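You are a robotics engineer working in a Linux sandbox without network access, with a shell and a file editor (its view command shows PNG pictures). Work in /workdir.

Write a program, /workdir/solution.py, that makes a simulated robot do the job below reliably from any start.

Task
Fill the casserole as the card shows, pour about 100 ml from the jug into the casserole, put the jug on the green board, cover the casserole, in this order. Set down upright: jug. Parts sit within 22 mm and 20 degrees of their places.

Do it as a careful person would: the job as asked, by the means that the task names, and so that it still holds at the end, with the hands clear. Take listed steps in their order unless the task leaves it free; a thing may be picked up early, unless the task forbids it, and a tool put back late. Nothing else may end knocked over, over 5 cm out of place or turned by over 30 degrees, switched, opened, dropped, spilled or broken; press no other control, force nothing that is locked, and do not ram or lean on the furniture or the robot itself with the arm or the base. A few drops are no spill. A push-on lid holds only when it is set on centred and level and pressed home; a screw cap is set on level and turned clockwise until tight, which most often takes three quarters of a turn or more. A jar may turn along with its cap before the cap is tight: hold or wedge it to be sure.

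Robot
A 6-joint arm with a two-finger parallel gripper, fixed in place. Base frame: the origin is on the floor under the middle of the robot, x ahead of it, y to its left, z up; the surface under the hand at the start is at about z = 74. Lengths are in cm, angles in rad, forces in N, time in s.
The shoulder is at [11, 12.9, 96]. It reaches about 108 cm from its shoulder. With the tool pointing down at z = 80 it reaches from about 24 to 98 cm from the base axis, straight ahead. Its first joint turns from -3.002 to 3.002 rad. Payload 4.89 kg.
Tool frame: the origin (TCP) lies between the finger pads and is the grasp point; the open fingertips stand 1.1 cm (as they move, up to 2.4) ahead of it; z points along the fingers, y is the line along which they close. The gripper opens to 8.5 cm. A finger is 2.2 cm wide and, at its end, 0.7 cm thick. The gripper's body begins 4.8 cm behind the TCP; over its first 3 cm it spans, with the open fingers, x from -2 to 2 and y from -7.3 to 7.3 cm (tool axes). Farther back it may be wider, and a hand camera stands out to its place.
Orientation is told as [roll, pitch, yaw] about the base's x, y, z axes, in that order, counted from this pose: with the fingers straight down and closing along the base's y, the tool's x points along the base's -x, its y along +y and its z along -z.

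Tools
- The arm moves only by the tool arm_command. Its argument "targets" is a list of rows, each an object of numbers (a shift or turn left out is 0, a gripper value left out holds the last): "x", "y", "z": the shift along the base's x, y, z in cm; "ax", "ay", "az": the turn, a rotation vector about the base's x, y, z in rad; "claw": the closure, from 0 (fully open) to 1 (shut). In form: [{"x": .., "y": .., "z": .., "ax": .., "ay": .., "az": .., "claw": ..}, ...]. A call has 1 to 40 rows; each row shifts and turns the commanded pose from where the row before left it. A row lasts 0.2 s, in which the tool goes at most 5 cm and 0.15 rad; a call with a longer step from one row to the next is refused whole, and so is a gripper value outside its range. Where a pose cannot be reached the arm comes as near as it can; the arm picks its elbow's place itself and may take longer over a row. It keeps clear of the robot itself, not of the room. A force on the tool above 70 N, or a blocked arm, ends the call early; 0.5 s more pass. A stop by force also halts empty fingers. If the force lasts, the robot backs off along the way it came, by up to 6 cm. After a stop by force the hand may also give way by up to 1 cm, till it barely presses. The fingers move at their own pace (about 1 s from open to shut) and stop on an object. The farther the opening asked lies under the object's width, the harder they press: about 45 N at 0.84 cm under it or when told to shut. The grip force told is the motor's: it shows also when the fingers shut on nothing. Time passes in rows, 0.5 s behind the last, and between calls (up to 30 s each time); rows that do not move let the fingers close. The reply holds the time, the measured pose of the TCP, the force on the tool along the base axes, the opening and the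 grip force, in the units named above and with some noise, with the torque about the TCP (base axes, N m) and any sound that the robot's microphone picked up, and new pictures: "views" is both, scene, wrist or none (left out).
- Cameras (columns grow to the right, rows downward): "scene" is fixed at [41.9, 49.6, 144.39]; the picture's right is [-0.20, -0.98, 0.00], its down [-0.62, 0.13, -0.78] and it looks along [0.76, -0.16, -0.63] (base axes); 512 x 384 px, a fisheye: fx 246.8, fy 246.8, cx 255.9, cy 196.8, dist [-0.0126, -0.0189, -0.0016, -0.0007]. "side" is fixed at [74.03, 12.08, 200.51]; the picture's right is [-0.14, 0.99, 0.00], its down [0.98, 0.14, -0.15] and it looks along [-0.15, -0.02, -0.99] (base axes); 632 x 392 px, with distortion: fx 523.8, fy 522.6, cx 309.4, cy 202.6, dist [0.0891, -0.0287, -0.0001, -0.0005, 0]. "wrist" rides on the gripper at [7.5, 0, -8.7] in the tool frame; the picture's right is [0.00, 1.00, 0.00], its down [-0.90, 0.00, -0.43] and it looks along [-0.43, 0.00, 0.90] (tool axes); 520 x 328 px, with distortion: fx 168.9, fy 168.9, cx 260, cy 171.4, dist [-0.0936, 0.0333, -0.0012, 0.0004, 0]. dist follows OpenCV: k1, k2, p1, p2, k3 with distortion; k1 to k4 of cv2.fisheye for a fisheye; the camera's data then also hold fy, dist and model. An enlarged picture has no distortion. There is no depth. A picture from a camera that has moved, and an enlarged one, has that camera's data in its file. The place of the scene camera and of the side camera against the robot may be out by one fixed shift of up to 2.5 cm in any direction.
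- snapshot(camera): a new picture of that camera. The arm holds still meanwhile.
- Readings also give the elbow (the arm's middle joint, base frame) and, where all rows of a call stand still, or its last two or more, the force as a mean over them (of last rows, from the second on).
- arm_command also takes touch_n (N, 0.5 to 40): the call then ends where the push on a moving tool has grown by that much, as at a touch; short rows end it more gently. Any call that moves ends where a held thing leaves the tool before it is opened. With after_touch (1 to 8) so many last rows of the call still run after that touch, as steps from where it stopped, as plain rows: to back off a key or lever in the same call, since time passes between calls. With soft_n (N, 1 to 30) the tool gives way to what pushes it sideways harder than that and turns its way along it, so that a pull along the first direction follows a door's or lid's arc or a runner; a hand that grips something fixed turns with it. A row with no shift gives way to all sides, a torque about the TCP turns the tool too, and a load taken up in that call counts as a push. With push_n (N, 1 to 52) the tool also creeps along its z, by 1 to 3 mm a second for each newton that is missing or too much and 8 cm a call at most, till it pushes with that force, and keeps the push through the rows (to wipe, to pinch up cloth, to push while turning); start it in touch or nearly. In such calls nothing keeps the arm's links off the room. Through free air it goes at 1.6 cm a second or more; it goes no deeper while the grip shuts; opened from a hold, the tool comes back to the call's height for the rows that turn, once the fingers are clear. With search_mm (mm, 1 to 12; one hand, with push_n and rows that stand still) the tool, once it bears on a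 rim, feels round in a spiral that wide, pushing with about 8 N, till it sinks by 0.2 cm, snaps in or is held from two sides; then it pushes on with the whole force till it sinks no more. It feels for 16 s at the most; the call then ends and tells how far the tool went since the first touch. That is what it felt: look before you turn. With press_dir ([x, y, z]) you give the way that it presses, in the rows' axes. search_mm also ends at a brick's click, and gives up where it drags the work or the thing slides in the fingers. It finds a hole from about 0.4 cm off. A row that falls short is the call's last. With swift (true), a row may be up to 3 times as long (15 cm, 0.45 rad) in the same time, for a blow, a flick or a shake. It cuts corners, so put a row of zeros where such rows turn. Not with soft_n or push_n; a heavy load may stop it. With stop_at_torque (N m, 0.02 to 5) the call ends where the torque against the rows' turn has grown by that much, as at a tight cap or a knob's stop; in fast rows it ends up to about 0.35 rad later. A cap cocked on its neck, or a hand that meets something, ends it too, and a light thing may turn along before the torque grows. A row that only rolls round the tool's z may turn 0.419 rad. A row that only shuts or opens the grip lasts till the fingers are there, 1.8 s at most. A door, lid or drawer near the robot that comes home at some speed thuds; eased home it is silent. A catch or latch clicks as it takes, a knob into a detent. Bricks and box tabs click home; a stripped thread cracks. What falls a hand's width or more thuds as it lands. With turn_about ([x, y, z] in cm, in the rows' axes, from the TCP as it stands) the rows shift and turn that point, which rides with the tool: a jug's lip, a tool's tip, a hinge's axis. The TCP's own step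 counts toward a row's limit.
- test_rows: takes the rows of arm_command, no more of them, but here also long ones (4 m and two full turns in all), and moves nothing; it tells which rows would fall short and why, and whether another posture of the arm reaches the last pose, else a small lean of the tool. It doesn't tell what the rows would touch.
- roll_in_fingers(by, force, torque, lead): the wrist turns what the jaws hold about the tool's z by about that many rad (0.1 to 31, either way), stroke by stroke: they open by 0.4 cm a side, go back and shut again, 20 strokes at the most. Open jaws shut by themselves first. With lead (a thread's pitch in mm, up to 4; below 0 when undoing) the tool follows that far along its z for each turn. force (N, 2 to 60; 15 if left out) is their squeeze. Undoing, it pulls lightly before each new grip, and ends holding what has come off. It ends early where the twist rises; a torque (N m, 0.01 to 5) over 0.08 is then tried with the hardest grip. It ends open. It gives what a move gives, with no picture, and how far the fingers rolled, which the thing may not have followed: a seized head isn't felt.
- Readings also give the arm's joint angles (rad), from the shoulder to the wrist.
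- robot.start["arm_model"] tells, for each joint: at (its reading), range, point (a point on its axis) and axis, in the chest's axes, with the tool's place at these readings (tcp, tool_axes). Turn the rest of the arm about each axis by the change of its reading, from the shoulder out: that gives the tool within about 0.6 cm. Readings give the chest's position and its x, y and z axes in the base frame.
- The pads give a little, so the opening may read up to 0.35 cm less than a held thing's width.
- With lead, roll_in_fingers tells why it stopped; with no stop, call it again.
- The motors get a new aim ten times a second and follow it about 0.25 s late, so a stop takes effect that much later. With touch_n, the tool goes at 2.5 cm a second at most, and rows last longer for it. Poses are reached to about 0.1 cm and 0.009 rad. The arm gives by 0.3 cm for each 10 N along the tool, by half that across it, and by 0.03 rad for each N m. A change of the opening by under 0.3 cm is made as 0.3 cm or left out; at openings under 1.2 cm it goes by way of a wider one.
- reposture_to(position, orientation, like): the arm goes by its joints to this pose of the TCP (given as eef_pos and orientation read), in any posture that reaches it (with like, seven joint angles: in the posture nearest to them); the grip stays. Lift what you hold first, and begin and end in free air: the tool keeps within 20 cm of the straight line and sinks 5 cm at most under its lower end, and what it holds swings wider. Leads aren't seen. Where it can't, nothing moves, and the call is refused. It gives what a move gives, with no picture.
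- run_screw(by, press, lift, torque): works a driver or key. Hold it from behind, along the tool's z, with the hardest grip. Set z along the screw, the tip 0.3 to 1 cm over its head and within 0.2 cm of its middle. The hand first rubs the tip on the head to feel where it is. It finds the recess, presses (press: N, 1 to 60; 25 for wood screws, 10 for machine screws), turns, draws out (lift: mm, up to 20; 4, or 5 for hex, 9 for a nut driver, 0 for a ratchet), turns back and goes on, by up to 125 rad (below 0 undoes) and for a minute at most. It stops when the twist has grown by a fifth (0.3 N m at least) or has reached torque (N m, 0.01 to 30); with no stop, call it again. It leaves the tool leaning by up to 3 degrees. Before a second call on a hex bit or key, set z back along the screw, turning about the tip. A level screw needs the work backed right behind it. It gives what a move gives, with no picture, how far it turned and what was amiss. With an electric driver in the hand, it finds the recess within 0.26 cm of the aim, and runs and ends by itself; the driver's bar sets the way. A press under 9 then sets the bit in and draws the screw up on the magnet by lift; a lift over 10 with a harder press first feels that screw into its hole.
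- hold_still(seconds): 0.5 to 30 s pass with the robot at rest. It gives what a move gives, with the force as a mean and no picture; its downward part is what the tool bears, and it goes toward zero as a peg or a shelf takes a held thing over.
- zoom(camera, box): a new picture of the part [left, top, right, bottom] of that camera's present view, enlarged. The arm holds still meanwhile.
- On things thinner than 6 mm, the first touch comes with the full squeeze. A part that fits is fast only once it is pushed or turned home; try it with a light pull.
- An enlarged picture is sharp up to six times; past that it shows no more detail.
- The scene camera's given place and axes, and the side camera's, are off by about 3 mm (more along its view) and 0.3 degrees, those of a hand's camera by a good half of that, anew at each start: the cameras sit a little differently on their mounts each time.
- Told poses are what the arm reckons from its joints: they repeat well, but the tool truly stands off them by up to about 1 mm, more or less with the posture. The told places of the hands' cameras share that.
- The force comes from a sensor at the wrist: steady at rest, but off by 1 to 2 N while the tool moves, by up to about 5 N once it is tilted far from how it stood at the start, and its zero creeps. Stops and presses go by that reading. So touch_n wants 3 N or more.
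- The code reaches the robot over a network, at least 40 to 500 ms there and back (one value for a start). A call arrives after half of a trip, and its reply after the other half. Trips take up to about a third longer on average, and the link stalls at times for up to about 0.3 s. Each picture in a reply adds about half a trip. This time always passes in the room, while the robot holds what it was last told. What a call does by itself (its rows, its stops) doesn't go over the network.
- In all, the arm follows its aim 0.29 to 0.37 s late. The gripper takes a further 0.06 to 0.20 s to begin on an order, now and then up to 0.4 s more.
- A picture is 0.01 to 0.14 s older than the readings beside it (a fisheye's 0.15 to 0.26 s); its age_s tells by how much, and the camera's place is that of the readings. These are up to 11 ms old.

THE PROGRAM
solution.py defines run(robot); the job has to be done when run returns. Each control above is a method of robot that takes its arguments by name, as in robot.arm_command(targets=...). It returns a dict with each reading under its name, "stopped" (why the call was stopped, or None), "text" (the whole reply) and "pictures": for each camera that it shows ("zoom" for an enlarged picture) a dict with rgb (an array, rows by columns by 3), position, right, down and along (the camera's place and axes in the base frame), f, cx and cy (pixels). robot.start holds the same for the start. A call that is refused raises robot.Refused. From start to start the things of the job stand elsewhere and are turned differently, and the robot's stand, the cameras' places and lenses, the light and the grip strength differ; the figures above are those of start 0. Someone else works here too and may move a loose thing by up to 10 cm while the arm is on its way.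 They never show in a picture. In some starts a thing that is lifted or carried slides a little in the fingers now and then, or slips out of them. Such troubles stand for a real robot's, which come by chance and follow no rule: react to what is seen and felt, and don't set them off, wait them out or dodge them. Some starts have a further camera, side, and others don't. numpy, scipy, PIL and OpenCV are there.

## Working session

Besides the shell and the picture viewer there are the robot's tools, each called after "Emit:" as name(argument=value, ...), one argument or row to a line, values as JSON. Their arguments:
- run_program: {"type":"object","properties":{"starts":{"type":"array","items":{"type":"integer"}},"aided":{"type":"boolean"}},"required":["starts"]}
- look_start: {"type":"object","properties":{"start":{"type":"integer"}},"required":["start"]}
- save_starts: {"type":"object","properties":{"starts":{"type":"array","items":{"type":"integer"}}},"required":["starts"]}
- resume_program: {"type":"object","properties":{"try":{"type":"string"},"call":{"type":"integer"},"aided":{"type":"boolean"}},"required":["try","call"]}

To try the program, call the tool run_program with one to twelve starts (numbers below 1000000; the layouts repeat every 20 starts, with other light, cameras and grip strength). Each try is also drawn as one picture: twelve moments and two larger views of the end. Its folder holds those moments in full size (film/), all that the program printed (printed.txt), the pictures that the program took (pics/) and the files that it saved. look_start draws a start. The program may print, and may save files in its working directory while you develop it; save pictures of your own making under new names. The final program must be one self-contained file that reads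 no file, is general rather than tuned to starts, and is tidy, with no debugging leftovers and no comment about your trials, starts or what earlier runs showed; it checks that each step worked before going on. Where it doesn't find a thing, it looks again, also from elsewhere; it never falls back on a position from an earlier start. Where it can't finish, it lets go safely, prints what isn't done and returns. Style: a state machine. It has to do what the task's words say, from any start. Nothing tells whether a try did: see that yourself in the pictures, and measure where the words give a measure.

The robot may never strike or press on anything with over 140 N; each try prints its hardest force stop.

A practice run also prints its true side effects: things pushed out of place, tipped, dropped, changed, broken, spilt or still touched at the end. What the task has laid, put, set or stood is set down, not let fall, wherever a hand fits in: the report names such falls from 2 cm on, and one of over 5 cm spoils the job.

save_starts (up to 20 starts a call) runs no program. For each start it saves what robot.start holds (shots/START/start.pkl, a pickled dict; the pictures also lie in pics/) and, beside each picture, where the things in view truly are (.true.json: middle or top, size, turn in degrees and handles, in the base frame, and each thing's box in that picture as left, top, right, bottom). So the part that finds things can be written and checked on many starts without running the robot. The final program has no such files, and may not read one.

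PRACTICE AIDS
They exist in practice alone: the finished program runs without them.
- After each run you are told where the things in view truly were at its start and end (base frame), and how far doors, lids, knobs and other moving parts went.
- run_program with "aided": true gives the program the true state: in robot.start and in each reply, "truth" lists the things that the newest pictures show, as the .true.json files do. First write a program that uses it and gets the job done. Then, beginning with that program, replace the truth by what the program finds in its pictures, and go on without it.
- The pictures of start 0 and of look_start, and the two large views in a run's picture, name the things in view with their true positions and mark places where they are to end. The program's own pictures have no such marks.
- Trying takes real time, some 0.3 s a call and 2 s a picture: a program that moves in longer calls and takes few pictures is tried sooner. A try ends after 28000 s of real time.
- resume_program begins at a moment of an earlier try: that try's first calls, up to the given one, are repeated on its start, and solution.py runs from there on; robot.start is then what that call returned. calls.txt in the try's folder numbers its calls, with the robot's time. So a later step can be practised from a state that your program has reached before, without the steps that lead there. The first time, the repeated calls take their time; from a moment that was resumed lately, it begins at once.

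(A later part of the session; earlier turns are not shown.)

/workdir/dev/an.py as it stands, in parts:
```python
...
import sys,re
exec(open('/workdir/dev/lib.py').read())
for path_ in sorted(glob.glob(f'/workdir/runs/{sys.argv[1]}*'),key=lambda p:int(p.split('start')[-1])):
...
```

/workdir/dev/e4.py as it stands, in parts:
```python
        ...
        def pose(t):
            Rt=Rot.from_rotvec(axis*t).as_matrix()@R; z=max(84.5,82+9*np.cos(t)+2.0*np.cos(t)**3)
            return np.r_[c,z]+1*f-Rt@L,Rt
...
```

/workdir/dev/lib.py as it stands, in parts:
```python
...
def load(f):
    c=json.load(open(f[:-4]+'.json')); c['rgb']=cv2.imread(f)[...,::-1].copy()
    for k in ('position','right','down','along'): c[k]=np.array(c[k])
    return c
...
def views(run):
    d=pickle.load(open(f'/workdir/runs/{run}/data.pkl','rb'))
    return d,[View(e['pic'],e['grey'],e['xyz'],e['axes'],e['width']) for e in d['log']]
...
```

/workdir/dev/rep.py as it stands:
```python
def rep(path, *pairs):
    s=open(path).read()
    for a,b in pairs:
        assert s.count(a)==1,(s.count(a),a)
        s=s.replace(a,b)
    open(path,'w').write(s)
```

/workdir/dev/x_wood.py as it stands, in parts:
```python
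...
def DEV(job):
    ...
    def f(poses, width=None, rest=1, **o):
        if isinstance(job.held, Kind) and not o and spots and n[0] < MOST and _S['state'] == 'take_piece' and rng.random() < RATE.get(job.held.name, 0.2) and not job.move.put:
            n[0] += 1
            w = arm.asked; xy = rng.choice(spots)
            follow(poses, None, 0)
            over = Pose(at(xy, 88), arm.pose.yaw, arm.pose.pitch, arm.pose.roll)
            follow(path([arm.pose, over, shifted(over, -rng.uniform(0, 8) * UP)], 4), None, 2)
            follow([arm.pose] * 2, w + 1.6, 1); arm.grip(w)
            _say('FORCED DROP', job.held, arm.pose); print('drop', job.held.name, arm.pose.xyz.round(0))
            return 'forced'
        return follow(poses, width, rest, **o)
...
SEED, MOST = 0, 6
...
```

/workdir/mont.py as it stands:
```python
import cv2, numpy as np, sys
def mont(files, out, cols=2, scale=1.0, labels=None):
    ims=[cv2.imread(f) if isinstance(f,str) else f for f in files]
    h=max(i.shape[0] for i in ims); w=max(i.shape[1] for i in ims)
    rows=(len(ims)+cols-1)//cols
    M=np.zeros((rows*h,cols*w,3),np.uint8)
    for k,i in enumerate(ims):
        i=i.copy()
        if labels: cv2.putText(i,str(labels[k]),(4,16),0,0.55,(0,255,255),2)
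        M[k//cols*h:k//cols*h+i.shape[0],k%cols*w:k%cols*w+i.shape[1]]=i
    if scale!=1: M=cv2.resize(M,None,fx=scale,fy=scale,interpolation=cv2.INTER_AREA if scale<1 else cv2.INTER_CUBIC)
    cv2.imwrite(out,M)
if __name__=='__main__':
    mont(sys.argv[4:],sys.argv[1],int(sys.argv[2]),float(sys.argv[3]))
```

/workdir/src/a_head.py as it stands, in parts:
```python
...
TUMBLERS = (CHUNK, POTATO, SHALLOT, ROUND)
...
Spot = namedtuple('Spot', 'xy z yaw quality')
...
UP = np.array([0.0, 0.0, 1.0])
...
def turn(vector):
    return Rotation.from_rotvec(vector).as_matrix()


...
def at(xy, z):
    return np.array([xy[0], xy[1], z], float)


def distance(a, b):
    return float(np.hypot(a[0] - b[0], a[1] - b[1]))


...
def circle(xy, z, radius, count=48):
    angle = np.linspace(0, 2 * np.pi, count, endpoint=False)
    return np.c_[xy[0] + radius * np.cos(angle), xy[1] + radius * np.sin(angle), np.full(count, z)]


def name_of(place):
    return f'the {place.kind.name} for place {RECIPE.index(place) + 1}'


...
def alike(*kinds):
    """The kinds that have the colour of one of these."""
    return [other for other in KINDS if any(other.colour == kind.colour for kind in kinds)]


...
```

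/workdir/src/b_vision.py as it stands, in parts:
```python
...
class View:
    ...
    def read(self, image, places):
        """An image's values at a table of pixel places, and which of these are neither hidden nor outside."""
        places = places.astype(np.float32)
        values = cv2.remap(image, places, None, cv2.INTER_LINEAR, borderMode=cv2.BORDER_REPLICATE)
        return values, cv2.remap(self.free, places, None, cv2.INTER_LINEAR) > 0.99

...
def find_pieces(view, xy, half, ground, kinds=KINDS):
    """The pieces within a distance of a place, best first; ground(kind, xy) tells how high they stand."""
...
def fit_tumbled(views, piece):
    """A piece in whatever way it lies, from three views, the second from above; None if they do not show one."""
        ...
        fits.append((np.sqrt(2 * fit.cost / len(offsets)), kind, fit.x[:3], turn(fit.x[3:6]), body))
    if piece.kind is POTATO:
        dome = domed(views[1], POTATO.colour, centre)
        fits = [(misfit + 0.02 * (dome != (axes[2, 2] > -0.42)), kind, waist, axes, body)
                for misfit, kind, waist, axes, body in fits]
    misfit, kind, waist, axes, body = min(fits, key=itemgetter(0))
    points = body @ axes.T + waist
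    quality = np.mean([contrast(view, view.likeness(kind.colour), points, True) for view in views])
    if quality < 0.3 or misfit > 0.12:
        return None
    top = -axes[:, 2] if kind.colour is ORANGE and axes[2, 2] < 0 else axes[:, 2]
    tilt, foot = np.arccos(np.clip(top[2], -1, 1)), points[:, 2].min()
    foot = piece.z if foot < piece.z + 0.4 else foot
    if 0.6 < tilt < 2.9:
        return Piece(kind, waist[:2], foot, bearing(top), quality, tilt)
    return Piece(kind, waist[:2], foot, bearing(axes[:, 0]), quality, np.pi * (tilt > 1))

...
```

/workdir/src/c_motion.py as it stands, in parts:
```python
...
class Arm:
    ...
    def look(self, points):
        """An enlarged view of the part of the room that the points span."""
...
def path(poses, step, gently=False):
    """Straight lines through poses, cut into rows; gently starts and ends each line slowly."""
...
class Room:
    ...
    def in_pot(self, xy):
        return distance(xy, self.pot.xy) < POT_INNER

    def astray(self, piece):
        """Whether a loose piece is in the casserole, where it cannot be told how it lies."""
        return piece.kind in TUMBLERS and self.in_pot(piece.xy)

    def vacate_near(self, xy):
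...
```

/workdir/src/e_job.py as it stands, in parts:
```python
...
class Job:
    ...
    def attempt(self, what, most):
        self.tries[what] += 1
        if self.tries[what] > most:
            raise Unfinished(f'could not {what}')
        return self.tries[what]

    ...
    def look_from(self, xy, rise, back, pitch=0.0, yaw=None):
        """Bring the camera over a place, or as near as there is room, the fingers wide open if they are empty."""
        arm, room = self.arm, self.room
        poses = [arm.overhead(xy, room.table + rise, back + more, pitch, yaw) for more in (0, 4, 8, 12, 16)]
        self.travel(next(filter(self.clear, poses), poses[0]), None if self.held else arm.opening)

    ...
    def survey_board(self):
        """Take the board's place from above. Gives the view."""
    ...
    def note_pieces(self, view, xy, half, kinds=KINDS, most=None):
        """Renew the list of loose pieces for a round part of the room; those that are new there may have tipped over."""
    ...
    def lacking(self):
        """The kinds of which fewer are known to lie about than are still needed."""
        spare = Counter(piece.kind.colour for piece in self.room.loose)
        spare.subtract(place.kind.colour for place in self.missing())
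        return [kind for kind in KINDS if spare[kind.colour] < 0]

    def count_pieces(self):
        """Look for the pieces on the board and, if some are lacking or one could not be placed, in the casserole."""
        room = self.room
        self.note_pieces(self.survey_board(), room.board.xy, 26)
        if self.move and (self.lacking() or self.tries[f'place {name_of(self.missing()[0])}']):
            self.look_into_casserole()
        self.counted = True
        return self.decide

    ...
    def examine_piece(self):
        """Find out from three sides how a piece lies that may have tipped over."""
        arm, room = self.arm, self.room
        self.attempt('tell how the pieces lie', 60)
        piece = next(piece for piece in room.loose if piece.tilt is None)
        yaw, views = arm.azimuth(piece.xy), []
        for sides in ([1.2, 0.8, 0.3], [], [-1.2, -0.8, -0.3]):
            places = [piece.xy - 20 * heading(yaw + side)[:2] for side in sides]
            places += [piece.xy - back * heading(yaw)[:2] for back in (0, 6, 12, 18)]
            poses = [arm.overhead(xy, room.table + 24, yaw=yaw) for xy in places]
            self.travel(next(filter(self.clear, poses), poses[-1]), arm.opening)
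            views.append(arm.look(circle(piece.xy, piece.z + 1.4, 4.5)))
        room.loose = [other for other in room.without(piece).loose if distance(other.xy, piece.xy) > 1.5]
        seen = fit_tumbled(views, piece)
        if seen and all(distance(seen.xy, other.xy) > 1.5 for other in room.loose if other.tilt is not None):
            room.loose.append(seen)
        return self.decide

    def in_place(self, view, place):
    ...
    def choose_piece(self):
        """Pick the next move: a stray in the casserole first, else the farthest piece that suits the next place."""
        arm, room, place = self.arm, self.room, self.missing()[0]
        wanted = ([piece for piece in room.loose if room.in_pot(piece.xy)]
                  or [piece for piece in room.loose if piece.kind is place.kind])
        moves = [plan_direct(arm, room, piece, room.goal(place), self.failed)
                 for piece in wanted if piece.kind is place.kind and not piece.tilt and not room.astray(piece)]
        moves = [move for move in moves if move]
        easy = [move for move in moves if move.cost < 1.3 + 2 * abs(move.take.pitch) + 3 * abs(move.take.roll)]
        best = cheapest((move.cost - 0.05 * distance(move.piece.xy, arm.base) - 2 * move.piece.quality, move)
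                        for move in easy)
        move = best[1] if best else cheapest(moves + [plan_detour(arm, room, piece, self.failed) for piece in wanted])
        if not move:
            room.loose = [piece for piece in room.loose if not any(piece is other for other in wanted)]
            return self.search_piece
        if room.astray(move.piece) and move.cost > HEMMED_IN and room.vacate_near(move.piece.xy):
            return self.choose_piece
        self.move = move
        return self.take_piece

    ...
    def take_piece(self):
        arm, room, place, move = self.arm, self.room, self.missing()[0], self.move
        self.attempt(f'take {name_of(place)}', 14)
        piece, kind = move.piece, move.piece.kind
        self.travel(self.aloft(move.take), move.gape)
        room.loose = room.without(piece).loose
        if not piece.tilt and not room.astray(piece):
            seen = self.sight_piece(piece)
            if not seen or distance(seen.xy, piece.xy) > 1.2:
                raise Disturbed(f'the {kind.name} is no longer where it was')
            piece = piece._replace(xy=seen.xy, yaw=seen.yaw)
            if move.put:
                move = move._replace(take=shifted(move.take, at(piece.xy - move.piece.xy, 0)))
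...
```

```bash
cd /workdir && grep -h find_clutter runs/034*/log.txt; echo; grep -v '  # \|pic \|STATE decide\|track_pot' runs/034_start74/log.txt | awk '$1>158' | cut -c1-230 | head -70
```

```text
 180.8      find_clutter -> [[[ 86.32 -68.98], 13.05]]
 138.9      find_clutter -> [[[  19.56 -117.72], 13.68]]
 137.4      find_clutter -> [[[ 86.07 -69.64], 13.12]]
 126.9      find_clutter -> [[[  19.81 -118.01], 13.99]]
 128.2      find_clutter -> [[[ 86.47 -69.21], 13.05]]
 128.0      find_clutter -> [[[ 85.34 -53.61], 11.91]]

 158.6 FORCED DROP [carrot chunk, [1.46, 1.46], [[0, 0.99], [1.40, 1], [2.65, 0.94], [2.80, 0.85]], 2, [-39, 17, 0.52, [0.22, 9]], 0.50, 0.40, False] [ 57.84 -54.35  81.14] y-16 p-0 r0
 158.6 DISTURBED the arm did not get there (forced)
 158.6 STATE recover
 161.5 STATE count_pieces
 164.3      find_board -> [ 77.78 -31.4 ] z74.86 y46 q0.94
 164.3      find_pieces -> [carrot round[ 66.63 -29.25] z74.86 y0 q0.99, potato half[ 71.26 -24.4 ] z74.86 y171 q0.98, potato half[ 75.63 -19.85] z74.86 y67 q0.97, potato half[ 75.9 -28.8] z74.86 y69 q0.97, potato half[ 80.48 -33.
 164.3 STATE examine_piece
 177.2      fit_tumbled -> None
 177.2 STATE choose_piece
 177.2 STATE take_piece
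 181.9      find_pieces -> [carrot chunk[ 84.65 -19.73] z74.86 y0 q0.94]
 192.1 STATE place_piece
 205.6 STATE check_piece
 205.6      find_pieces -> [carrot chunk[76.63 16.03] z74.59 y0 q0.73]
 205.6 STATE choose_piece
 205.6 STATE take_piece
 209.5      find_pieces -> [carrot chunk[ 80.05 -15.32] z74.86 y0 q0.96]
 219.6 STATE place_piece
 233.7 STATE check_piece
 233.7      find_pieces -> [carrot chunk[73.48 19.4 ] z74.59 y0 q0.75]
 233.7 STATE choose_piece
 233.7      plan_detour -> [3.89, carrot chunk[ 94.08 -28.66] z74.86 y0 q0.76, [ 93.79 -28.57  77.86] y-18 p11 r0, 3.82, [ 90.48 -26.06  77.86] y-18 p11 r0, 0.00]
 233.7 STATE take_piece
 238.9      find_pieces -> [carrot chunk[ 93.91 -28.61] z74.86 y0 q0.87]
 249.2 STATE place_piece
 263.8 STATE check_piece
 263.8      find_pieces -> [carrot chunk[69.18 20.8 ] z74.59 y0 q0.70]
 263.8 STATE choose_piece
 263.8 STATE search_piece
 269.3      find_pieces -> [carrot round[ 66.58 -29.2 ] z74.86 y0 q0.99, carrot round[ 80.38 -42.6 ] z74.86 y0 q0.91, carrot chunk[ 59.97 -52.  ] z74.06 y0 q0.60]
 269.3 STATE examine_piece
 277.1      fit_tumbled -> carrot round[ 66.63 -29.23] z74.86 y-154 q0.92
 277.1 STATE examine_piece
 286.6      fit_tumbled -> carrot round[ 80.51 -42.51] z74.86 y84 q0.89
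 286.6 STATE examine_piece
 296.6      fit_tumbled -> None
 296.6 STATE choose_piece
 296.6 STATE search_piece
 301.8      find_pieces -> [beef joint[72.63 12.04] z74.59 y85 q0.75]
 301.8      find_pieces -> [beef joint[65.7  11.87] z74.59 y90 q0.86]
 301.8      find_pieces -> [carrot round[77.2  16.41] z74.59 y0 q0.71]
 301.8      find_pieces -> [carrot round[73.85 19.87] z74.59 y0 q0.64]
 301.8      find_pieces -> [carrot round[69.38 21.2 ] z74.59 y0 q0.68]
 308.5      find_pieces -> [carrot chunk[76.77 16.06] z74.59 y0 q0.75, carrot chunk[73.57 19.51] z74.59 y0 q0.74, carrot round[69.22 21.17] z74.59 y0 q0.72]
 308.5 STATE choose_piece
 308.5 STATE search_piece
 311.9      find_pieces -> [carrot round[ 66.52 -29.4 ] z74.86 y0 q0.68]
 311.9 STATE choose_piece
 311.9 STATE search_piece
 315.8      find_pieces -> [carrot round[ 66.53 -29.17] z74.86 y0 q0.89, carrot round[ 80.38 -42.47] z74.86 y0 q0.79, carrot round[ 57.91 -54.45] z74.06 y0 q0.71, carrot round[ 59.68 -52.48] z74.06 y0 q0.70]
 315.8 STATE examine_piece
 324.2      fit_tumbled -> carrot round[ 58.78 -53.8 ] z74.06 y0 q0.37
 324.2 STATE choose_piece
 324.2 STATE search_piece
 329.6      find_pieces -> [carrot round[70.51 21.12] z74.59 y0 q0.50]
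 329.6 STATE choose_piece
 329.6 STATE search_piece
 332.6      find_pieces -> [carrot round[69.69 20.31] z74.59 y0 q0.72, carrot round[77.32 15.44] z74.59 y0 q0.65, carrot chunk[90.39 34.09] z74.06 y0 q0.57, carrot round[74.22 18.79] z74.59 y0 q0.52]
 332.6 STATE choose_piece
 332.6 STATE search_piece
 337.9      find_pieces -> [carrot round[ 80.48 -42.6 ] z74.86 y0 q0.91, carrot round[ 66.58 -29.2 ] z74.86 y0 q0.72]
 337.9 STATE examine_piece
 346.7      fit_tumbled -> None
 346.7 STATE examine_piece
 354.9      fit_tumbled -> carrot round[ 80.48 -42.51] z74.86 y85 q0.89
 354.9 STATE examine_piece
 363.8      fit_tumbled -> carrot round[ 66.65 -29.22] z74.86 y-86 q0.92
 363.8 STATE choose_piece
 363.8 STATE search_piece
 368.6      find_pieces -> [beef joint[72.66 12.06] z74.59 y84 q0.75]
```

```bash
cd /workdir && grep -v 'pic \|STATE decide\|track_pot' runs/034_start76/log.txt | awk '$1>145' | cut -c1-200 | head -130
```

```text
 145.9   # [ 42.04 -39.93  83.46] y-32 p0 r0 w5.97/6.00 0.0N [ 0.5 -0.1  2.4] 
 147.4   # [ 42.04 -39.93  83.46] y-32 p0 r0 w4.35/4.40 0.2N [ 0.7 -0.2  2. ] 
 147.4 FORCED DROP [beef joint, [5.00, 2.50], [[0, 0.90], [0.90, 1], [2.80, 1], [3.80, 0.86]], 3.60, [-27, 21, 0.15, [0.02, 0.40]], 1.20, 0.60, True] [ 42.04 -39.93  83.46] y-32 p0 r0
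 147.4 DISTURBED the arm did not get there (forced)
 147.4 STATE recover
 148.7   # [ 42.04 -39.93  83.46] y-32 p0 r0 w5.16/5.15 0.0N [ 0.7 -0.1  2.1] 
 150.0   # [ 42.03 -39.9   88.03] y-32 p0 r0 w5.16/5.15 0.1N [0.5 0.3 1.1] 
 150.0 STATE count_pieces
 152.8   # [ 50.39 -15.93 106.98] y-20 p-3 r-0 w8.53/8.53 0.0N [0.3 0.3 0.9] 
 152.8      find_board -> [ 53.13 -16.9 ] z74.87 y53 q0.95
 152.8      find_pieces -> [potato half[ 44.78 -12.25] z74.87 y55 q0.97, carrot round[48.73 -6.9 ] z74.87 y0 q0.96, carrot round[ 64.08 -18.45] z74.87 y0 q0.95, potato half[ 49.88 -16.1 ] z74.87 y-35 
 152.8 STATE choose_piece
 152.8 STATE take_piece
 160.2   # [ 42.82 -38.63  88.06] y-32 p0 r0 w6.83/6.80 0.1N [0.9 1.  0.4] 
 160.2      find_pieces -> [beef joint[ 42.93 -38.83] z74.07 y147 q0.83]
 161.7   # [ 42.92 -38.79  88.05] y-33 p-0 r0 w6.83/6.80 0.0N [ 1.2 -0.2  0.9] 
 166.8   # [ 42.93 -38.8   77.3 ] y-33 p-0 r0 w6.83/6.80 0.0N [ 0.8 -0.3  2.2] 
 166.8      find_pieces -> []
 168.6   # [ 42.93 -38.79  77.31] y-33 p0 r-0 w4.43/4.40 0.2N [0.9 0.4 1.2] 
 169.7   # [ 42.94 -38.8   77.27] y-33 p0 r-0 w4.05/4.08 0.0N [1.6 0.2 1.4] 
 170.8   # [ 42.94 -38.8   77.27] y-33 p0 r-0 w3.73/3.76 0.0N [1.6 0.3 1.6] 
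 171.9   # [ 42.94 -38.8   77.27] y-33 p0 r-0 w3.43/3.44 0.0N [1.4 0.1 1.3] 
 173.0   # [ 42.94 -38.8   77.27] y-33 p0 r-0 w3.13/3.12 0.0N [1.7 0.3 1.3] 
 174.2   # [ 42.94 -38.8   77.27] y-33 p0 r-0 w2.83/2.80 0.1N [ 1.5 -0.1  1.3] 
 175.3   # [ 42.94 -38.8   77.27] y-33 p0 r-0 w2.51/2.48 0.1N [1.4 0.2 1.1] 
 175.3 DISTURBED the fingers closed on no beef joint
 175.3 STATE recover
 176.6   # [ 42.94 -38.8   77.27] y-33 p0 r-0 w3.32/3.31 0.1N [1.4 0.1 1.4] 
 178.5   # [ 42.93 -38.82  88.06] y-33 p0 r-0 w3.32/3.31 0.0N [ 1.1 -0.4  0.7] 
 178.5 STATE count_pieces
 181.1   # [ 50.31 -15.93 106.9 ] y-20 p-3 r-0 w8.53/8.53 0.0N [ 1.2 -0.4  0.3] 
 181.1      find_board -> [ 53.14 -16.91] z74.87 y53 q0.95
 181.1      find_pieces -> [carrot round[48.8  -6.87] z74.87 y0 q0.97, potato half[ 44.82 -12.23] z74.87 y55 q0.97, carrot round[ 64.09 -18.41] z74.87 y0 q0.96, carrot chunk[ 40.94 -17.31] z74.87 y0 q
 189.1   # [69.47 27.64 95.23] y63 p-9 r-0 w8.53/8.53 0.0N [0.5 0.4 0.1] 
 189.1      find_pieces -> [beef joint[72.83 27.66] z74.60 y93 q0.71]
 192.6   # [69.52 27.56 95.26] y-16 p-8 r0 w8.53/8.53 0.0N [ 0.8 -0.4  0.7] 
 195.2   # [73.98 29.59 95.25] y24 p-9 r0 w8.53/8.53 0.2N [0.7 0.4 0.4] 
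 195.2      find_pieces -> [beef joint[72.95 27.44] z74.60 y92 q0.81]
 195.2 STATE choose_piece
 195.2 STATE search_piece
 198.8   # [ 43.9   26.81 115.22] y35 p-0 r0 w8.53/8.53 0.1N [0.9 0.  0.8] 
 198.8      find_pieces -> [beef joint[74.54 27.55] z74.60 y92 q0.52]
 198.8 STATE choose_piece
 198.8 STATE search_piece
 202.1   # [ 58.61  48.96 115.23] y43 p-0 r-0 w8.53/8.53 0.0N [ 0.8 -0.4  1. ] 
 202.1      find_pieces -> [beef joint[72.81 27.3 ] z74.60 y90 q0.68]
 202.1 STATE choose_piece
 202.1 STATE search_piece
 207.9   # [ 54.12 -16.43  96.87] y20 p-3 r-0 w8.53/8.53 0.1N [0.3 0.6 1.1] 
 207.9      find_pieces -> []
 207.9 STATE choose_piece
 207.9 STATE search_piece
 212.2   # [69.43 27.68 95.24] y64 p-8 r0 w8.53/8.53 0.0N [ 1.  -0.6  0.7] 
 212.2      find_pieces -> [beef joint[72.83 27.66] z74.60 y93 q0.70]
 215.7   # [69.47 27.44 95.26] y-17 p-9 r-0 w8.53/8.53 0.1N [0.  0.4 0.5] 
 218.2   # [74.01 29.6  95.24] y23 p-9 r0 w8.53/8.53 0.0N [0.5 0.6 0.9] 
 218.2      find_pieces -> [beef joint[72.93 27.45] z74.60 y92 q0.80]
 218.2 STATE choose_piece
 218.2 STATE search_piece
 221.8   # [ 51.26   5.2  115.22] y7 p-0 r0 w8.53/8.53 0.0N [ 1.  -0.1  0.9] 
 221.8      find_pieces -> []
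 221.8 STATE choose_piece
 221.8 STATE search_piece
 226.0   # [ 60.   -34.45 115.21] y-32 p0 r0 w8.53/8.53 0.0N [0.8 0.  1.1] 
 226.0      find_pieces -> [beef joint[ 40.89 -48.02] z74.07 y150 q0.74]
 226.0 STATE choose_piece
 226.0 STATE take_piece
 229.8   # [ 40.9  -47.98  88.08] y-30 p-0 r0 w6.83/6.80 0.0N [0.8 0.3 0.9] 
 229.8      find_pieces -> [beef joint[ 41.19 -48.24] z74.07 y148 q0.84]
 231.3   # [ 41.25 -48.27  88.08] y-32 p-0 r-0 w6.83/6.80 0.0N [0.5 0.6 1.2] 
 236.4   # [ 41.21 -48.23  77.34] y-32 p0 r0 w6.83/6.80 0.0N [0.3 0.4 1.3] 
 236.4      find_pieces -> []
 238.9   # [ 41.22 -48.23  77.35] y-32 p0 r0 w4.81/4.40 10.7N [ 0.4 -0.1  1.3] 
 240.7   # [ 41.12 -48.28  88.06] y-32 p0 r0 w4.35/4.40 0.1N [0.5 0.3 0.3] stopped in row 5: the held thing left the tool; the commanded pose is now the measured one
 240.7 DISTURBED the arm did not get there (stopped in row 5: the held thing left the tool; the commanded pose is now the measured one)
 240.7 STATE recover
 242.1   # [ 41.12 -48.28  88.06] y-32 p0 r0 w5.16/5.15 0.0N [0.4 0.5 0.4] 
 243.2   # [ 41.12 -48.28  88.06] y-32 p0 r0 w5.16/5.15 0.1N [0.6 0.5 0.2] 
 243.2 STATE count_pieces
 246.1   # [ 50.43 -15.87 106.87] y-20 p-3 r0 w8.53/8.53 0.1N [ 0.3 -0.4  1.4] 
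 246.1      find_board -> [ 53.17 -16.91] z74.87 y53 q0.95
 246.1      find_pieces -> [potato half[ 44.77 -12.23] z74.87 y54 q0.97, carrot round[48.77 -6.91] z74.87 y0 q0.97, potato half[ 49.87 -16.06] z74.87 y145 q0.96, carrot round[ 64.01 -18.43] z74.87 y0 
 253.7   # [69.4  27.63 95.21] y63 p-8 r0 w8.53/8.53 0.1N [0.5 0.7 0.6] 
 253.7      find_pieces -> [beef joint[72.83 27.66] z74.60 y93 q0.71]
 257.2   # [69.54 27.45 95.21] y-16 p-9 r-0 w8.53/8.53 0.0N [0.2 0.8 0.4] 
 259.8   # [74.03 29.58 95.22] y24 p-9 r0 w8.53/8.53 0.1N [0.2 0.6 0.7] 
 259.8      find_pieces -> [beef joint[72.9  27.71] z74.60 y93 q0.79]
 259.8 STATE choose_piece
 259.8 STATE search_piece
 263.4   # [ 43.93  26.75 115.29] y35 p0 r-0 w8.53/8.53 0.0N [0.9 0.6 0.8] 
 263.4      find_pieces -> [beef joint[74.53 27.59] z74.60 y87 q0.49]
 263.4 STATE choose_piece
 263.4 STATE search_piece
 266.9   # [ 58.63  49.05 115.14] y43 p0 r0 w8.53/8.53 0.0N [1.  0.4 0.9] 
 266.9      find_pieces -> [beef joint[72.9  27.22] z74.60 y90 q0.68]
 266.9 STATE choose_piece
 266.9 STATE search_piece
 266.9 GIVEUP could not find the beef joint for place 2
 269.2   # [ 58.63  49.03 115.15] y43 p0 r0 w8.53/8.53 0.0N [0.7 0.2 0.8] 
 270.7   # [ 58.62  49.05 121.21] y43 p0 r0 w8.53/8.53 0.0N [ 1.  -0.5  0.5] 
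```

```bash
cd /workdir && cat > /tmp/e.py <<'E'
import sys; sys.path.insert(0,'/workdir/dev')
from rep import rep
rep('/workdir/src/e_job.py',
('''        """Look for the pieces on the board and, if some are lacking or one could not be placed, in the casserole."""
        room = self.room
        self.note_pieces(self.survey_board(), room.board.xy, 26)
''','''        """Look for the pieces on the board and, if some are lacking, round where the hand was and in the casserole."""
        arm, room = self.arm, self.room
        last = arm.pose.xyz[:2]
        self.note_pieces(self.survey_board(), room.board.xy, 26)
        if self.move and self.lacking() and not room.in_pot(last):
            self.look_from(last, 42, 6, -0.05)
            self.note_pieces(arm.look(circle(last, room.table + 2, 24)), last, 22, self.lacking())
'''),
('''        seen = fit_tumbled(views, piece)
        if seen and all(''','''        seen = fit_tumbled(views, piece)
        if not seen:
            above = find_pieces(views[1], piece.xy, 1.5, room.ground, alike(piece.kind))
            seen = above[0]._replace(quality=0.0) if above else None
        if seen and all('''),
('''        wanted = ([piece for piece in room.loose if room.in_pot(piece.xy)]
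                  or [piece for piece in room.loose if piece.kind is place.kind])
''','''        wanted = ([piece for piece in room.loose if room.in_pot(piece.xy)]
                  or [piece for piece in room.loose if piece.kind is place.kind]
                  or [piece for piece in room.loose if piece.kind in alike(place.kind) and room.astray(piece)])
'''),
('''        self.attempt(f'take {name_of(place)}', 14)
''','''        self.attempt(f'take {name_of(place)}', 14)
        self.tries[f'find {name_of(place)}'] = 0
'''))
rep('/workdir/src/c_motion.py',
('''        """Whether a loose piece is in the casserole, where it cannot be told how it lies."""
        return piece.kind in TUMBLERS and self.in_pot(piece.xy)
''','''        """Whether it cannot be told how a loose piece lies: in the casserole, or where examining it has failed."""
        return piece.kind in TUMBLERS and (self.in_pot(piece.xy) or not piece.quality)
'''))
E
python /tmp/e.py; grep -h "fit_tumbled ->" runs/0{2[0-9],3[0-9]}*/log.txt | grep -o "q[0-9.]*\|None" | sort | uniq -c | awk '{printf "%s:%s ",$2,$1}'; echo; grep -n "quality" src/d_plan.py src/c_motion.py src/e_job.py | grep -i piece; python dev/an.py 034 | grep -v "forced" | cut -c1-150
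```

```text
None:5 q0.35:1 q0.37:1 q0.44:3 q0.45:8 q0.46:9 q0.47:4 q0.50:1 q0.62:1 q0.65:1 q0.67:1 q0.68:1 q0.70:1 q0.72:1 q0.73:2 q0.74:3 q0.75:4 q0.76:2 q0.77:3 q0.78:2 q0.79:3 q0.80:5 q0.81:6 q0.82:8 q0.83:6 q0.84:7 q0.85:8 q0.86:1 q0.87:7 q0.88:7 q0.89:16 q0.90:4 q0.91:10 q0.92:12 q0.93:5 q0.94:4 q0.95:9 q0.96:5 q0.97:10 q0.98:11 q0.99:8 q1.00:1 
src/c_motion.py:176:        return piece.kind in TUMBLERS and (self.in_pot(piece.xy) or not piece.quality)
src/e_job.py:314:        best = cheapest((move.cost - 0.05 * distance(move.piece.xy, arm.base) - 2 * move.piece.quality, move)
== 034_start60 end t 1029.5 
   tilted: pic 55 t433 potato half [67.0, -19.7, 76.2] tilt 103 yaw 8.0
   tilted: pic 62 t490 potato half [78.2, -17.7, 76.2] tilt 103 yaw 69.0
    427.4 ! the arm did not get there (stopped in row 6: the held thin | place_piece  [68.35 -9.75 88.08] y-84 p-0 r0 w2.81/2.75 0.0N [-0.2 -0.6  0.2]
    959.4 ! the arm did not get there (stopped in row 5: the held thin | take_piece  [ 74.77 -25.51  87.91] y-79 p-0 r0 w1.37/1.35 0.1N [ 0.2 -0.4  0
    981.7 ! the arm did not get there (stopped in row 5: the held thin | place_piece  [70.49 -7.59 88.01] y-64 p0 r0 w1.37/1.35 0.1N [ 0.  -0.6  0.9] 
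   worst piece: off 0.4 cm, turn 8, tilt 0
== 034_start62 end t  930.6 
   worst piece: off 0.3 cm, turn 11, tilt 0
== 034_start67 end t  903.3 
   worst piece: off 0.3 cm, turn 3, tilt 0
== 034_start68 end t 1136.8 
   tilted: pic 40 t268 carrot chunk [-2.9, -80.0, 75.4] tilt 92 yaw 121.0
   tilted: pic 62 t379 carrot chunk [-4.6, -83.7, 75.4] tilt 92 yaw 122.0
   tilted: pic 115 t727 potato half [-4.3, -84.7, 75.4] tilt 103 yaw 70.0
   tilted: pic 148 t942 peeled shallot [37.6, -78.2, 75.4] tilt 113 yaw 6.0
    372.9 ! the arm did not get there (stopped in row 5: the held thin | take_piece  [ -2.02 -79.7   87.92] y-158 p36 r0 w2.56/2.52 0.1N [-1.1  1.6 -
    936.5 ! the arm did not get there (stopped in row 6: the held thin | place_piece  [ 44.62 -67.56  87.98] y-63 p-0 r-1 w2.64/2.63 0.1N [ 0.  -0.1 -
   worst piece: off 0.2 cm, turn 5, tilt 0
== 034_start74 end t  403.5 
    399.9 GIVEUP could not find the carrot chunk for place 6 | search_piece  [ 59.15  34.02 115.32] y33 p0 r0 w8.53/8.53 0.0N [-0.3  0.4  0. 
   worst piece: off 71.1 cm, turn 84, tilt 0
== 034_start76 end t  270.7 
    175.3 ! the fingers closed on no beef joint | take_piece  [ 42.94 -38.8   77.27] y-33 p0 r-0 w2.51/2.48 0.1N [1.4 0.2 1.1]
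    240.7 ! the arm did not get there (stopped in row 5: the held thin | take_piece  [ 41.12 -48.28  88.06] y-32 p0 r0 w4.35/4.40 0.1N [0.5 0.3 0.3] 
    266.9 GIVEUP could not find the beef joint for place 2 | search_piece  [ 58.63  49.05 115.14] y43 p0 r0 w8.53/8.53 0.0N [1.  0.4 0.9] 
   worst piece: off 76.0 cm, turn 88, tilt 0
```

```bash
cd /workdir && grep "fit_tumbled ->" runs/0{2[0-9],3[0-9]}*/log.txt | grep "q0.[345]\|None" | cut -c1-130
```

```text
runs/023_start26/log.txt: 401.4      fit_tumbled -> carrot round[67.7  12.15] z76.32 y64 q0.45
runs/023_start26/log.txt: 455.6      fit_tumbled -> carrot round[67.95 13.68] z76.30 y117 q0.47
runs/023_start26/log.txt: 491.6      fit_tumbled -> carrot round[67.95 13.7 ] z76.28 y-91 q0.47
runs/023_start26/log.txt: 528.8      fit_tumbled -> carrot round[68.  13.7] z76.32 y55 q0.46
runs/023_start26/log.txt: 564.9      fit_tumbled -> carrot round[67.97 13.68] z76.29 y92 q0.46
runs/023_start26/log.txt: 597.7      fit_tumbled -> carrot round[67.98 13.71] z76.27 y1 q0.47
runs/023_start26/log.txt: 631.1      fit_tumbled -> carrot round[67.98 13.7 ] z76.30 y-112 q0.47
runs/023_start26/log.txt: 668.8      fit_tumbled -> carrot round[67.99 13.7 ] z76.31 y20 q0.46
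runs/023_start26/log.txt: 725.0      fit_tumbled -> carrot round[67.45 15.68] z76.24 y-107 q0.45
runs/023_start26/log.txt: 759.0      fit_tumbled -> carrot round[67.45 15.68] z76.26 y16 q0.45
runs/023_start26/log.txt: 794.1      fit_tumbled -> carrot round[67.44 15.69] z76.25 y-82 q0.45
runs/023_start31/log.txt:  75.3      fit_tumbled -> None
runs/023_start31/log.txt: 177.4      fit_tumbled -> carrot round[74.21 19.66] z76.16 y133 q0.45
runs/023_start31/log.txt: 228.7      fit_tumbled -> carrot round[72.15 20.18] z76.13 y-153 q0.44
runs/023_start31/log.txt: 281.3      fit_tumbled -> carrot round[70.11 19.57] z76.18 y-4 q0.44
runs/023_start31/log.txt: 316.7      fit_tumbled -> carrot round[70.09 19.6 ] z76.14 y-114 q0.46
runs/023_start31/log.txt: 370.0      fit_tumbled -> carrot round[68.04 18.95] z76.20 y-82 q0.45
runs/023_start31/log.txt: 409.7      fit_tumbled -> carrot round[68.01 18.94] z76.19 y-4 q0.45
runs/023_start31/log.txt: 462.8      fit_tumbled -> carrot round[65.96 18.26] z76.10 y119 q0.46
runs/023_start31/log.txt: 497.5      fit_tumbled -> carrot round[65.93 18.24] z76.14 y-106 q0.46
runs/023_start31/log.txt: 550.2      fit_tumbled -> carrot round[63.96 17.67] z76.11 y-73 q0.46
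runs/023_start31/log.txt: 602.5      fit_tumbled -> carrot round[62.91 18.03] z76.19 y-95 q0.45
runs/023_start31/log.txt: 656.3      fit_tumbled -> carrot round[61.58 18.39] z76.16 y-10 q0.46
runs/023_start31/log.txt: 711.8      fit_tumbled -> carrot round[59.9  18.83] z76.18 y-110 q0.46
runs/023_start31/log.txt: 769.7      fit_tumbled -> carrot chunk[57.01 19.55] z75.30 y-173 q0.50 T45
runs/025_start31/log.txt:  77.4      fit_tumbled -> carrot round[44.01 -3.22] z74.88 y85 q0.44 T55
runs/033_start65/log.txt: 507.3      fit_tumbled -> None
runs/034_start74/log.txt: 177.2      fit_tumbled -> None
runs/034_start74/log.txt: 296.6      fit_tumbled -> None
runs/034_start74/log.txt: 324.2      fit_tumbled -> carrot round[ 58.78 -53.8 ] z74.06 y0 q0.37
runs/034_start74/log.txt: 346.7      fit_tumbled -> None
runs/034_start74/log.txt: 391.5      fit_tumbled -> carrot round[ 58.86 -54.04] z74.06 y-148 q0.35
```

```bash
cd /workdir && python - <<'E'
import sys; sys.path.insert(0,'/workdir/dev')
from rep import rep
rep('/workdir/src/b_vision.py',("if quality < 0.3 or misfit > 0.12:","if quality < 0.55 or misfit > 0.12:"))
rep('/workdir/dev/x_wood.py',("rng.uniform(0, 8) * UP","rng.uniform(0, 8) * UP * (SEED == 0)"))
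E
./mk.sh dev/x_wood.py
```

```text
1969 solution.py
```

Emit:
run_program(
  starts=[74,76,61,70],
  aided=true,
)

```text
start 74: the program ran to its end; ended at 923 s after 433 calls; force stops 0; side effects: none; picture: runs/035_start74/film.png
truly, at the start (base frame, cm): casserole middle [68.7, 12.0, 78.3], turned -92.0 degrees; seared beef joint middle [73.1, -45.7, 76.7], turned 139.0 degrees; seared beef joint middle [63.7, -36.7, 76.7], turned 134.0 degrees; carrot chunk middle [93.8, -28.6, 76.2], turned -167.0 degrees; carrot chunk middle [89.2, -24.1, 76.2], turned 140.0 degrees; carrot chunk middle [84.5, -19.7, 76.2], turned -81.0 degrees; carrot chunk middle [79.9, -15.3, 76.2], turned -171.0 degrees; carrot chunk middle [89.4, -33.1, 76.2], turned -178.0 degrees; potato half middle [85.1, -37.7, 76.0], turned -133.0 degrees; potato half middle [80.4, -33.2, 76.0], turned -42.0 degrees; potato half middle [75.8, -28.8, 76.0], turned -108.0 degrees; potato half middle [71.2, -24.4, 76.0], turned 172.0 degrees; potato half middle [75.6, -19.8, 76.0], turned -117.0 degrees; peeled shallot middle [84.8, -28.7, 76.4], turned 143.0 degrees; peeled shallot middle [80.2, -24.3, 76.4], turned -137.0 degrees; carrot round middle [80.4, -42.5, 75.4], turned -110.0 degrees
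truly, at the end (base frame, cm): casserole middle [68.7, 12.0, 78.3], turned -92.0 degrees; seared beef joint middle [72.2, 12.1, 76.4], turned 87.0 degrees; seared beef joint middle [65.5, 12.0, 76.4], turned 88.0 degrees; carrot chunk middle [76.6, 16.1, 75.9], turned -121.0 degrees; carrot chunk middle [61.1, 16.9, 75.9], turned -107.0 degrees; carrot chunk middle [73.5, 19.4, 75.9], turned -8.0 degrees; carrot chunk middle [69.2, 20.8, 75.9], turned -72.0 degrees; carrot chunk middle [64.6, 19.9, 75.9], turned 170.0 degrees; potato half middle [76.4, 7.2, 75.8], turned 147.0 degrees; potato half middle [73.1, 4.1, 75.8], turned -62.0 degrees; potato half middle [68.7, 3.0, 75.8], turned -92.0 degrees; potato half middle [64.1, 4.2, 75.8], turned -123.0 degrees; potato half middle [60.9, 7.8, 75.8], turned 32.0 degrees; peeled shallot middle [77.6, 11.6, 76.2], turned 162.0 degrees; peeled shallot middle [59.8, 12.3, 76.2], turned -120.0 degrees; carrot round middle [72.0, 9.6, 78.9], turned -97.0 degrees
wood spots 112
drop carrot chunk [ 59. -52.  80.]
115 again: the arm did not get there (forced)
drop carrot chunk [ 58. -54.  81.]
160 again: the arm did not get there (forced)
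drop carrot chunk [ 64. -58.  83.]
289 again: the arm did not get there (forced)
drop potato half [ 70. -59.  80.]
558 again: the arm did not get there (forced)
drop potato half [ 63. -52.  81.]
683 again: the arm did not get there (forced)
drop carrot round [ 68. -59.  85.]
809 again: the arm did not get there (forced)

start 76: the program ran to its end; ended at 818 s after 400 calls; force stops 0; side effects: none; picture: runs/035_start76/film.png
truly, at the start (base frame, cm): casserole middle [69.3, 27.5, 78.3], turned -89.0 degrees; seared beef joint middle [55.7, -2.9, 76.7], turned -34.0 degrees; seared beef joint middle [66.1, -10.8, 76.7], turned -39.0 degrees; carrot chunk middle [37.1, -22.4, 76.2], turned 20.0 degrees; carrot chunk middle [42.2, -26.2, 76.2], turned -34.0 degrees; carrot chunk middle [47.3, -30.1, 76.2], turned 106.0 degrees; carrot chunk middle [52.4, -33.9, 76.2], turned 16.0 degrees; carrot chunk middle [40.9, -17.3, 76.2], turned 8.0 degrees; potato half middle [44.7, -12.3, 76.0], turned 54.0 degrees; potato half middle [49.8, -16.2, 76.0], turned 144.0 degrees; potato half middle [54.9, -20.0, 76.0], turned 79.0 degrees; potato half middle [60.0, -23.9, 76.0], turned -1.0 degrees; potato half middle [56.2, -28.9, 76.0], turned 70.0 degrees; peeled shallot middle [46.0, -21.2, 76.4], turned -31.0 degrees; peeled shallot middle [51.1, -25.1, 76.4], turned 50.0 degrees; carrot round middle [48.7, -7.0, 75.4], turned 76.0 degrees
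truly, at the end (base frame, cm): casserole middle [69.3, 27.5, 78.3], turned -89.0 degrees; seared beef joint middle [66.1, 27.6, 76.4], turned -89.0 degrees; seared beef joint middle [72.7, 27.8, 76.4], turned -90.0 degrees; carrot chunk middle [61.5, 31.9, 75.9], turned 27.0 degrees; carrot chunk middle [69.3, 36.5, 75.9], turned -87.0 degrees; carrot chunk middle [73.6, 35.0, 75.9], turned -154.0 degrees; carrot chunk middle [77.0, 32.1, 75.9], turned 53.0 degrees; carrot chunk middle [64.8, 35.3, 75.9], turned -25.0 degrees; potato half middle [61.7, 22.9, 75.8], turned 33.0 degrees; potato half middle [65.1, 19.4, 75.8], turned -121.0 degrees; potato half middle [69.7, 18.6, 75.8], turned 87.0 degrees; potato half middle [77.1, 23.2, 75.8], turned -29.0 degrees; potato half middle [74.0, 20.1, 75.8], turned 119.0 degrees; peeled shallot middle [78.1, 27.6, 76.2], turned -2.0 degrees; peeled shallot middle [60.3, 27.4, 76.2], turned 90.0 degrees; carrot round middle [66.0, 29.8, 78.9], turned 80.0 degrees
wood spots 114
drop beef joint [ 46. -48.  85.]
56 again: the arm did not get there (forced)
drop beef joint [ 42. -40.  83.]
119 again: the arm did not get there (forced)
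drop potato half [ 53. -49.  85.]
410 again: the arm did not get there (forced)
501 again: the arm did not get there (stopped in row 4: the held thing left the tool; the commanded pose is now the measured one)
drop carrot round [ 41. -41.  85.]
640 again: the arm did not get there (forced)
drop carrot round [ 45. -42.  86.]
674 again: the arm did not get there (forced)
drop carrot round [ 40. -47.  80.]
709 again: the arm did not get there (forced)

start 61: the program ran to its end; ended at 971 s after 390 calls; force stops 0; side effects: none; picture: runs/035_start61/film.png
truly, at the start (base frame, cm): casserole middle [62.4, 13.7, 78.3], turned -81.0 degrees; seared beef joint middle [41.8, -12.7, 76.7], turned -8.0 degrees; seared beef joint middle [54.5, -15.4, 76.7], turned -14.0 degrees; carrot chunk middle [33.4, -38.3, 76.2], turned 45.0 degrees; carrot chunk middle [39.7, -39.6, 76.2], turned -8.0 degrees; carrot chunk middle [45.9, -40.8, 76.2], turned 132.0 degrees; carrot chunk middle [52.2, -42.1, 76.2], turned 41.0 degrees; carrot chunk middle [34.7, -32.1, 76.2], turned 34.0 degrees; potato half middle [35.9, -25.9, 76.0], turned 80.0 degrees; potato half middle [42.2, -27.2, 76.0], turned 170.0 degrees; potato half middle [48.5, -28.5, 76.0], turned 104.0 degrees; potato half middle [54.7, -29.8, 76.0], turned 24.0 degrees; potato half middle [53.5, -36.0, 76.0], turned 95.0 degrees; peeled shallot middle [40.9, -33.4, 76.4], turned -5.0 degrees; peeled shallot middle [47.2, -34.7, 76.4], turned 76.0 degrees; carrot round middle [37.3, -19.4, 75.4], turned 102.0 degrees
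truly, at the end (base frame, cm): casserole middle [62.4, 13.7, 78.3], turned -81.0 degrees; seared beef joint middle [59.2, 13.3, 76.4], turned -81.0 degrees; seared beef joint middle [65.7, 14.4, 76.4], turned -81.0 degrees; carrot chunk middle [56.7, 20.7, 75.9], turned 50.0 degrees; carrot chunk middle [61.0, 22.6, 75.9], turned -40.0 degrees; carrot chunk middle [65.5, 21.9, 75.9], turned -113.0 degrees; carrot chunk middle [69.2, 19.5, 75.9], turned 120.0 degrees; carrot chunk middle [54.0, 16.9, 75.9], turned 60.0 degrees; potato half middle [55.6, 8.0, 75.8], turned -143.0 degrees; potato half middle [59.5, 5.1, 75.8], turned -112.0 degrees; potato half middle [64.1, 4.9, 75.8], turned 99.0 degrees; potato half middle [68.2, 7.0, 75.8], turned -41.0 degrees; potato half middle [70.9, 10.7, 75.8], turned 158.0 degrees; peeled shallot middle [53.6, 12.2, 76.2], turned 54.0 degrees; peeled shallot middle [71.0, 15.2, 76.2], turned 125.0 degrees; carrot round middle [58.9, 15.5, 78.9], turned 102.0 degrees
wood spots 94
drop potato half [ 40. -53.  85.]
344 again: the arm did not get there (forced)
drop potato half [ 43. -57.  80.]
394 again: the arm did not get there (forced)
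478 again: the fingers closed on no potato half
drop shallot [ 40. -59.  87.]
663 again: the arm did not get there (forced)
drop shallot [ 34. -53.  86.]
706 again: the arm did not get there (forced)
drop carrot round [ 35. -57.  84.]
787 again: the arm did not get there (forced)
drop carrot round [ 40. -57.  87.]
870 again: the arm did not get there (forced)

start 70: the program ran to its end; ended at 801 s after 393 calls; force stops 0; side effects: none; picture: runs/035_start70/film.png
truly, at the start (base frame, cm): casserole middle [64.3, 14.3, 78.3], turned -89.0 degrees; seared beef joint middle [56.6, -32.3, 76.7], turned 100.0 degrees; seared beef joint middle [55.2, -19.4, 76.7], turned 94.0 degrees; carrot chunk middle [83.5, -32.4, 76.2], turned 153.0 degrees; carrot chunk middle [82.8, -26.0, 76.2], turned 100.0 degrees; carrot chunk middle [82.1, -19.7, 76.2], turned -120.0 degrees; carrot chunk middle [81.4, -13.3, 76.2], turned 149.0 degrees; carrot chunk middle [77.2, -33.1, 76.2], turned 142.0 degrees; potato half middle [71.0, -33.8, 76.0], turned -172.0 degrees; potato half middle [70.3, -27.5, 76.0], turned -82.0 degrees; potato half middle [69.5, -21.1, 76.0], turned -148.0 degrees; potato half middle [68.8, -14.7, 76.0], turned 132.0 degrees; potato half middle [75.1, -14.0, 76.0], turned -157.0 degrees; peeled shallot middle [76.5, -26.7, 76.4], turned 103.0 degrees; peeled shallot middle [75.8, -20.4, 76.4], turned -176.0 degrees; carrot round middle [64.3, -34.6, 75.4], turned -150.0 degrees
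truly, at the end (base frame, cm): casserole middle [64.3, 14.3, 78.3], turned -89.0 degrees; seared beef joint middle [67.7, 14.6, 76.4], turned 90.0 degrees; seared beef joint middle [61.0, 14.3, 76.4], turned 91.0 degrees; carrot chunk middle [71.9, 18.8, 75.9], turned -153.0 degrees; carrot chunk middle [68.8, 22.0, 75.9], turned -179.0 degrees; carrot chunk middle [64.3, 23.0, 75.9], turned -10.0 degrees; carrot chunk middle [56.6, 18.8, 75.9], turned 161.0 degrees; carrot chunk middle [59.8, 22.1, 75.9], turned 107.0 degrees; potato half middle [72.2, 9.9, 75.8], turned 150.0 degrees; potato half middle [64.6, 5.5, 75.8], turned -88.0 degrees; potato half middle [60.0, 6.4, 75.8], turned -120.0 degrees; potato half middle [56.5, 9.7, 75.8], turned -155.0 degrees; potato half middle [69.0, 6.8, 75.8], turned 119.0 degrees; peeled shallot middle [73.2, 14.4, 76.2], turned 125.0 degrees; peeled shallot middle [55.4, 14.3, 76.2], turned -160.0 degrees; carrot round middle [67.5, 12.1, 78.9], turned -125.0 degrees
wood spots 70
166 again: the fingers closed on no carrot chunk
drop carrot chunk [ 61. -56.  82.]
264 again: the arm did not get there (forced)
drop potato half [ 66. -52.  82.]
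336 again: the arm did not get there (forced)
drop potato half [ 61. -54.  86.]
374 again: the arm did not get there (forced)
drop potato half [ 63. -54.  87.]
412 again: the arm did not get there (forced)
drop potato half [ 61. -52.  84.]
479 again: the arm did not get there (forced)
drop potato half [ 54. -53.  86.]
577 again: the arm did not get there (forced)
```

```bash
cd /workdir && cp -r src /tmp/src_ctx4b && cat > dev/t32.py <<'E'
# where real slips ended up, in the pot frame
exec(open('/workdir/dev/lib.py').read())
import re,os
for r in sorted(glob.glob('/workdir/runs/0[123]*_start*')):
    if not os.path.exists(r+'/data.pkl') or not os.path.exists(r+'/log.txt'): continue
    txt=open(r+'/log.txt').read().split('\n')
    ev=[l for l in txt if '  # ' in l and 'held thing left' in l]
    if not ev: continue
    try: d=pickle.load(open(r+'/data.pkl','rb'))
    except Exception: continue
    L=[e for e in d['log'] if e.get('truth')]
    if not L or not d['room']['pot']: continue
    pot=Spot(*d['room']['pot'])
    rel=lambda xy:(at(np.array(xy[:2])-pot.xy,0)@turn(pot.yaw*UP))[:2].round(0)
    for l in ev:
        t=float(l.split()[0]); xyz=np.array(re.search(r'\[(.*?)\]',l).group(1).split(),float)
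        if any('FORCED' in x and abs(float(x.split()[0])-t)<6 for x in txt if x.strip()): continue
        before=[x for e in L if e['t']<t for x in e['truth']]
        after=[x for e in [e for e in L if e['t']>t][:3] for x in e['truth']]
        new={(x['name'],tuple(rel(x['centre'])),x['tilt']) for x in after if not any(b['name']==x['name'] and distance(b['centre'],x['centre'])<0.5 for b in before) and distance(x['centre'],pot.xy)>12}
        print(r[14:],t,'hand',rel(xyz),'z%.0f'%xyz[2],[(n[:12],tuple(map(int,p)),ti) for n,p,ti in list(new)[:2]])
E
python dev/t32.py
```

```text
010_start4 130.5 hand [35.  0.] z88 []
010_start4 290.2 hand [27. -9.] z88 [('potato half', (27, -12), 0), ('potato half', (31, -12), 180)]
012_start3 204.2 hand [29. -4.] z88 [('potato half', (28, 1), 0)]
016_start11 196.1 hand [44. -6.] z88 []
016_start13 230.6 hand [ 46. -23.] z88 [('potato half', (46, -25), 0)]
017_start19 343.4 hand [46.  2.] z88 [('peeled shall', (45, 9), 113)]
017_start3 149.4 hand [42.  0.] z88 [('carrot chunk', (49, -4), 92)]
017_start4 97.3 hand [47. -0.] z88 []
017_start4 390.1 hand [18. -7.] z88 [('peeled shall', (26, 7), 86)]
018_start3 101.2 hand [49. -1.] z88 [('carrot chunk', (49, -2), 0)]
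018_start4 99.1 hand [48. -0.] z88 [('carrot chunk', (57, 1), 92)]
019_start20 106.9 hand [55. 17.] z88 []
019_start22 640.4 hand [47. -1.] z83 [('potato half', (32, 1), 103)]
021_start20 69.5 hand [ 24. -10.] z79 [('seared beef ', (28, -10), 0)]
024_start41 548.1 hand [ 22. -15.] z88 []
024_start46 50.9 hand [ 54. -11.] z88 []
025_start32 195.9 hand [51. -5.] z88 [('carrot chunk', (43, -1), 92), ('peeled shall', (45, 2), 0)]
027_start50 83.5 hand [-16. -16.] z89 []
028_start50 120.7 hand [47. 18.] z88 [('carrot chunk', (45, 20), 0)]
028_start57 229.3 hand [ 12. -17.] z88 [('carrot chunk', (22, -18), 0)]
032_start69 396.4 hand [ 39. -18.] z88 [('potato half', (39, -17), 0)]
032_start69 507.3 hand [32.  1.] z87 []
032_start76 133.1 hand [ 57. -23.] z88 [('carrot chunk', (69, -25), 0)]
033_start60 263.3 hand [70.  4.] z88 [('carrot chunk', (70, 6), 0)]
033_start62 53.6 hand [61.  0.] z88 []
034_start60 427.4 hand [22.  0.] z88 [('potato half', (32, -1), 103)]
034_start60 959.4 hand [38.  7.] z88 []
034_start60 981.7 hand [20.  2.] z88 []
034_start68 372.9 hand [ 67. -23.] z88 [('carrot chunk', (72, -21), 92)]
034_start68 936.5 hand [25.  0.] z88 [('peeled shall', (37, 3), 113)]
034_start76 240.7 hand [ 75. -30.] z88 [('seared beef ', (72, -28), 0)]
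035_start61 699.6 hand [ 59. -27.] z88 []
035_start76 500.6 hand [ 38. -11.] z88 [('peeled shall', (45, -18), 86)]
```

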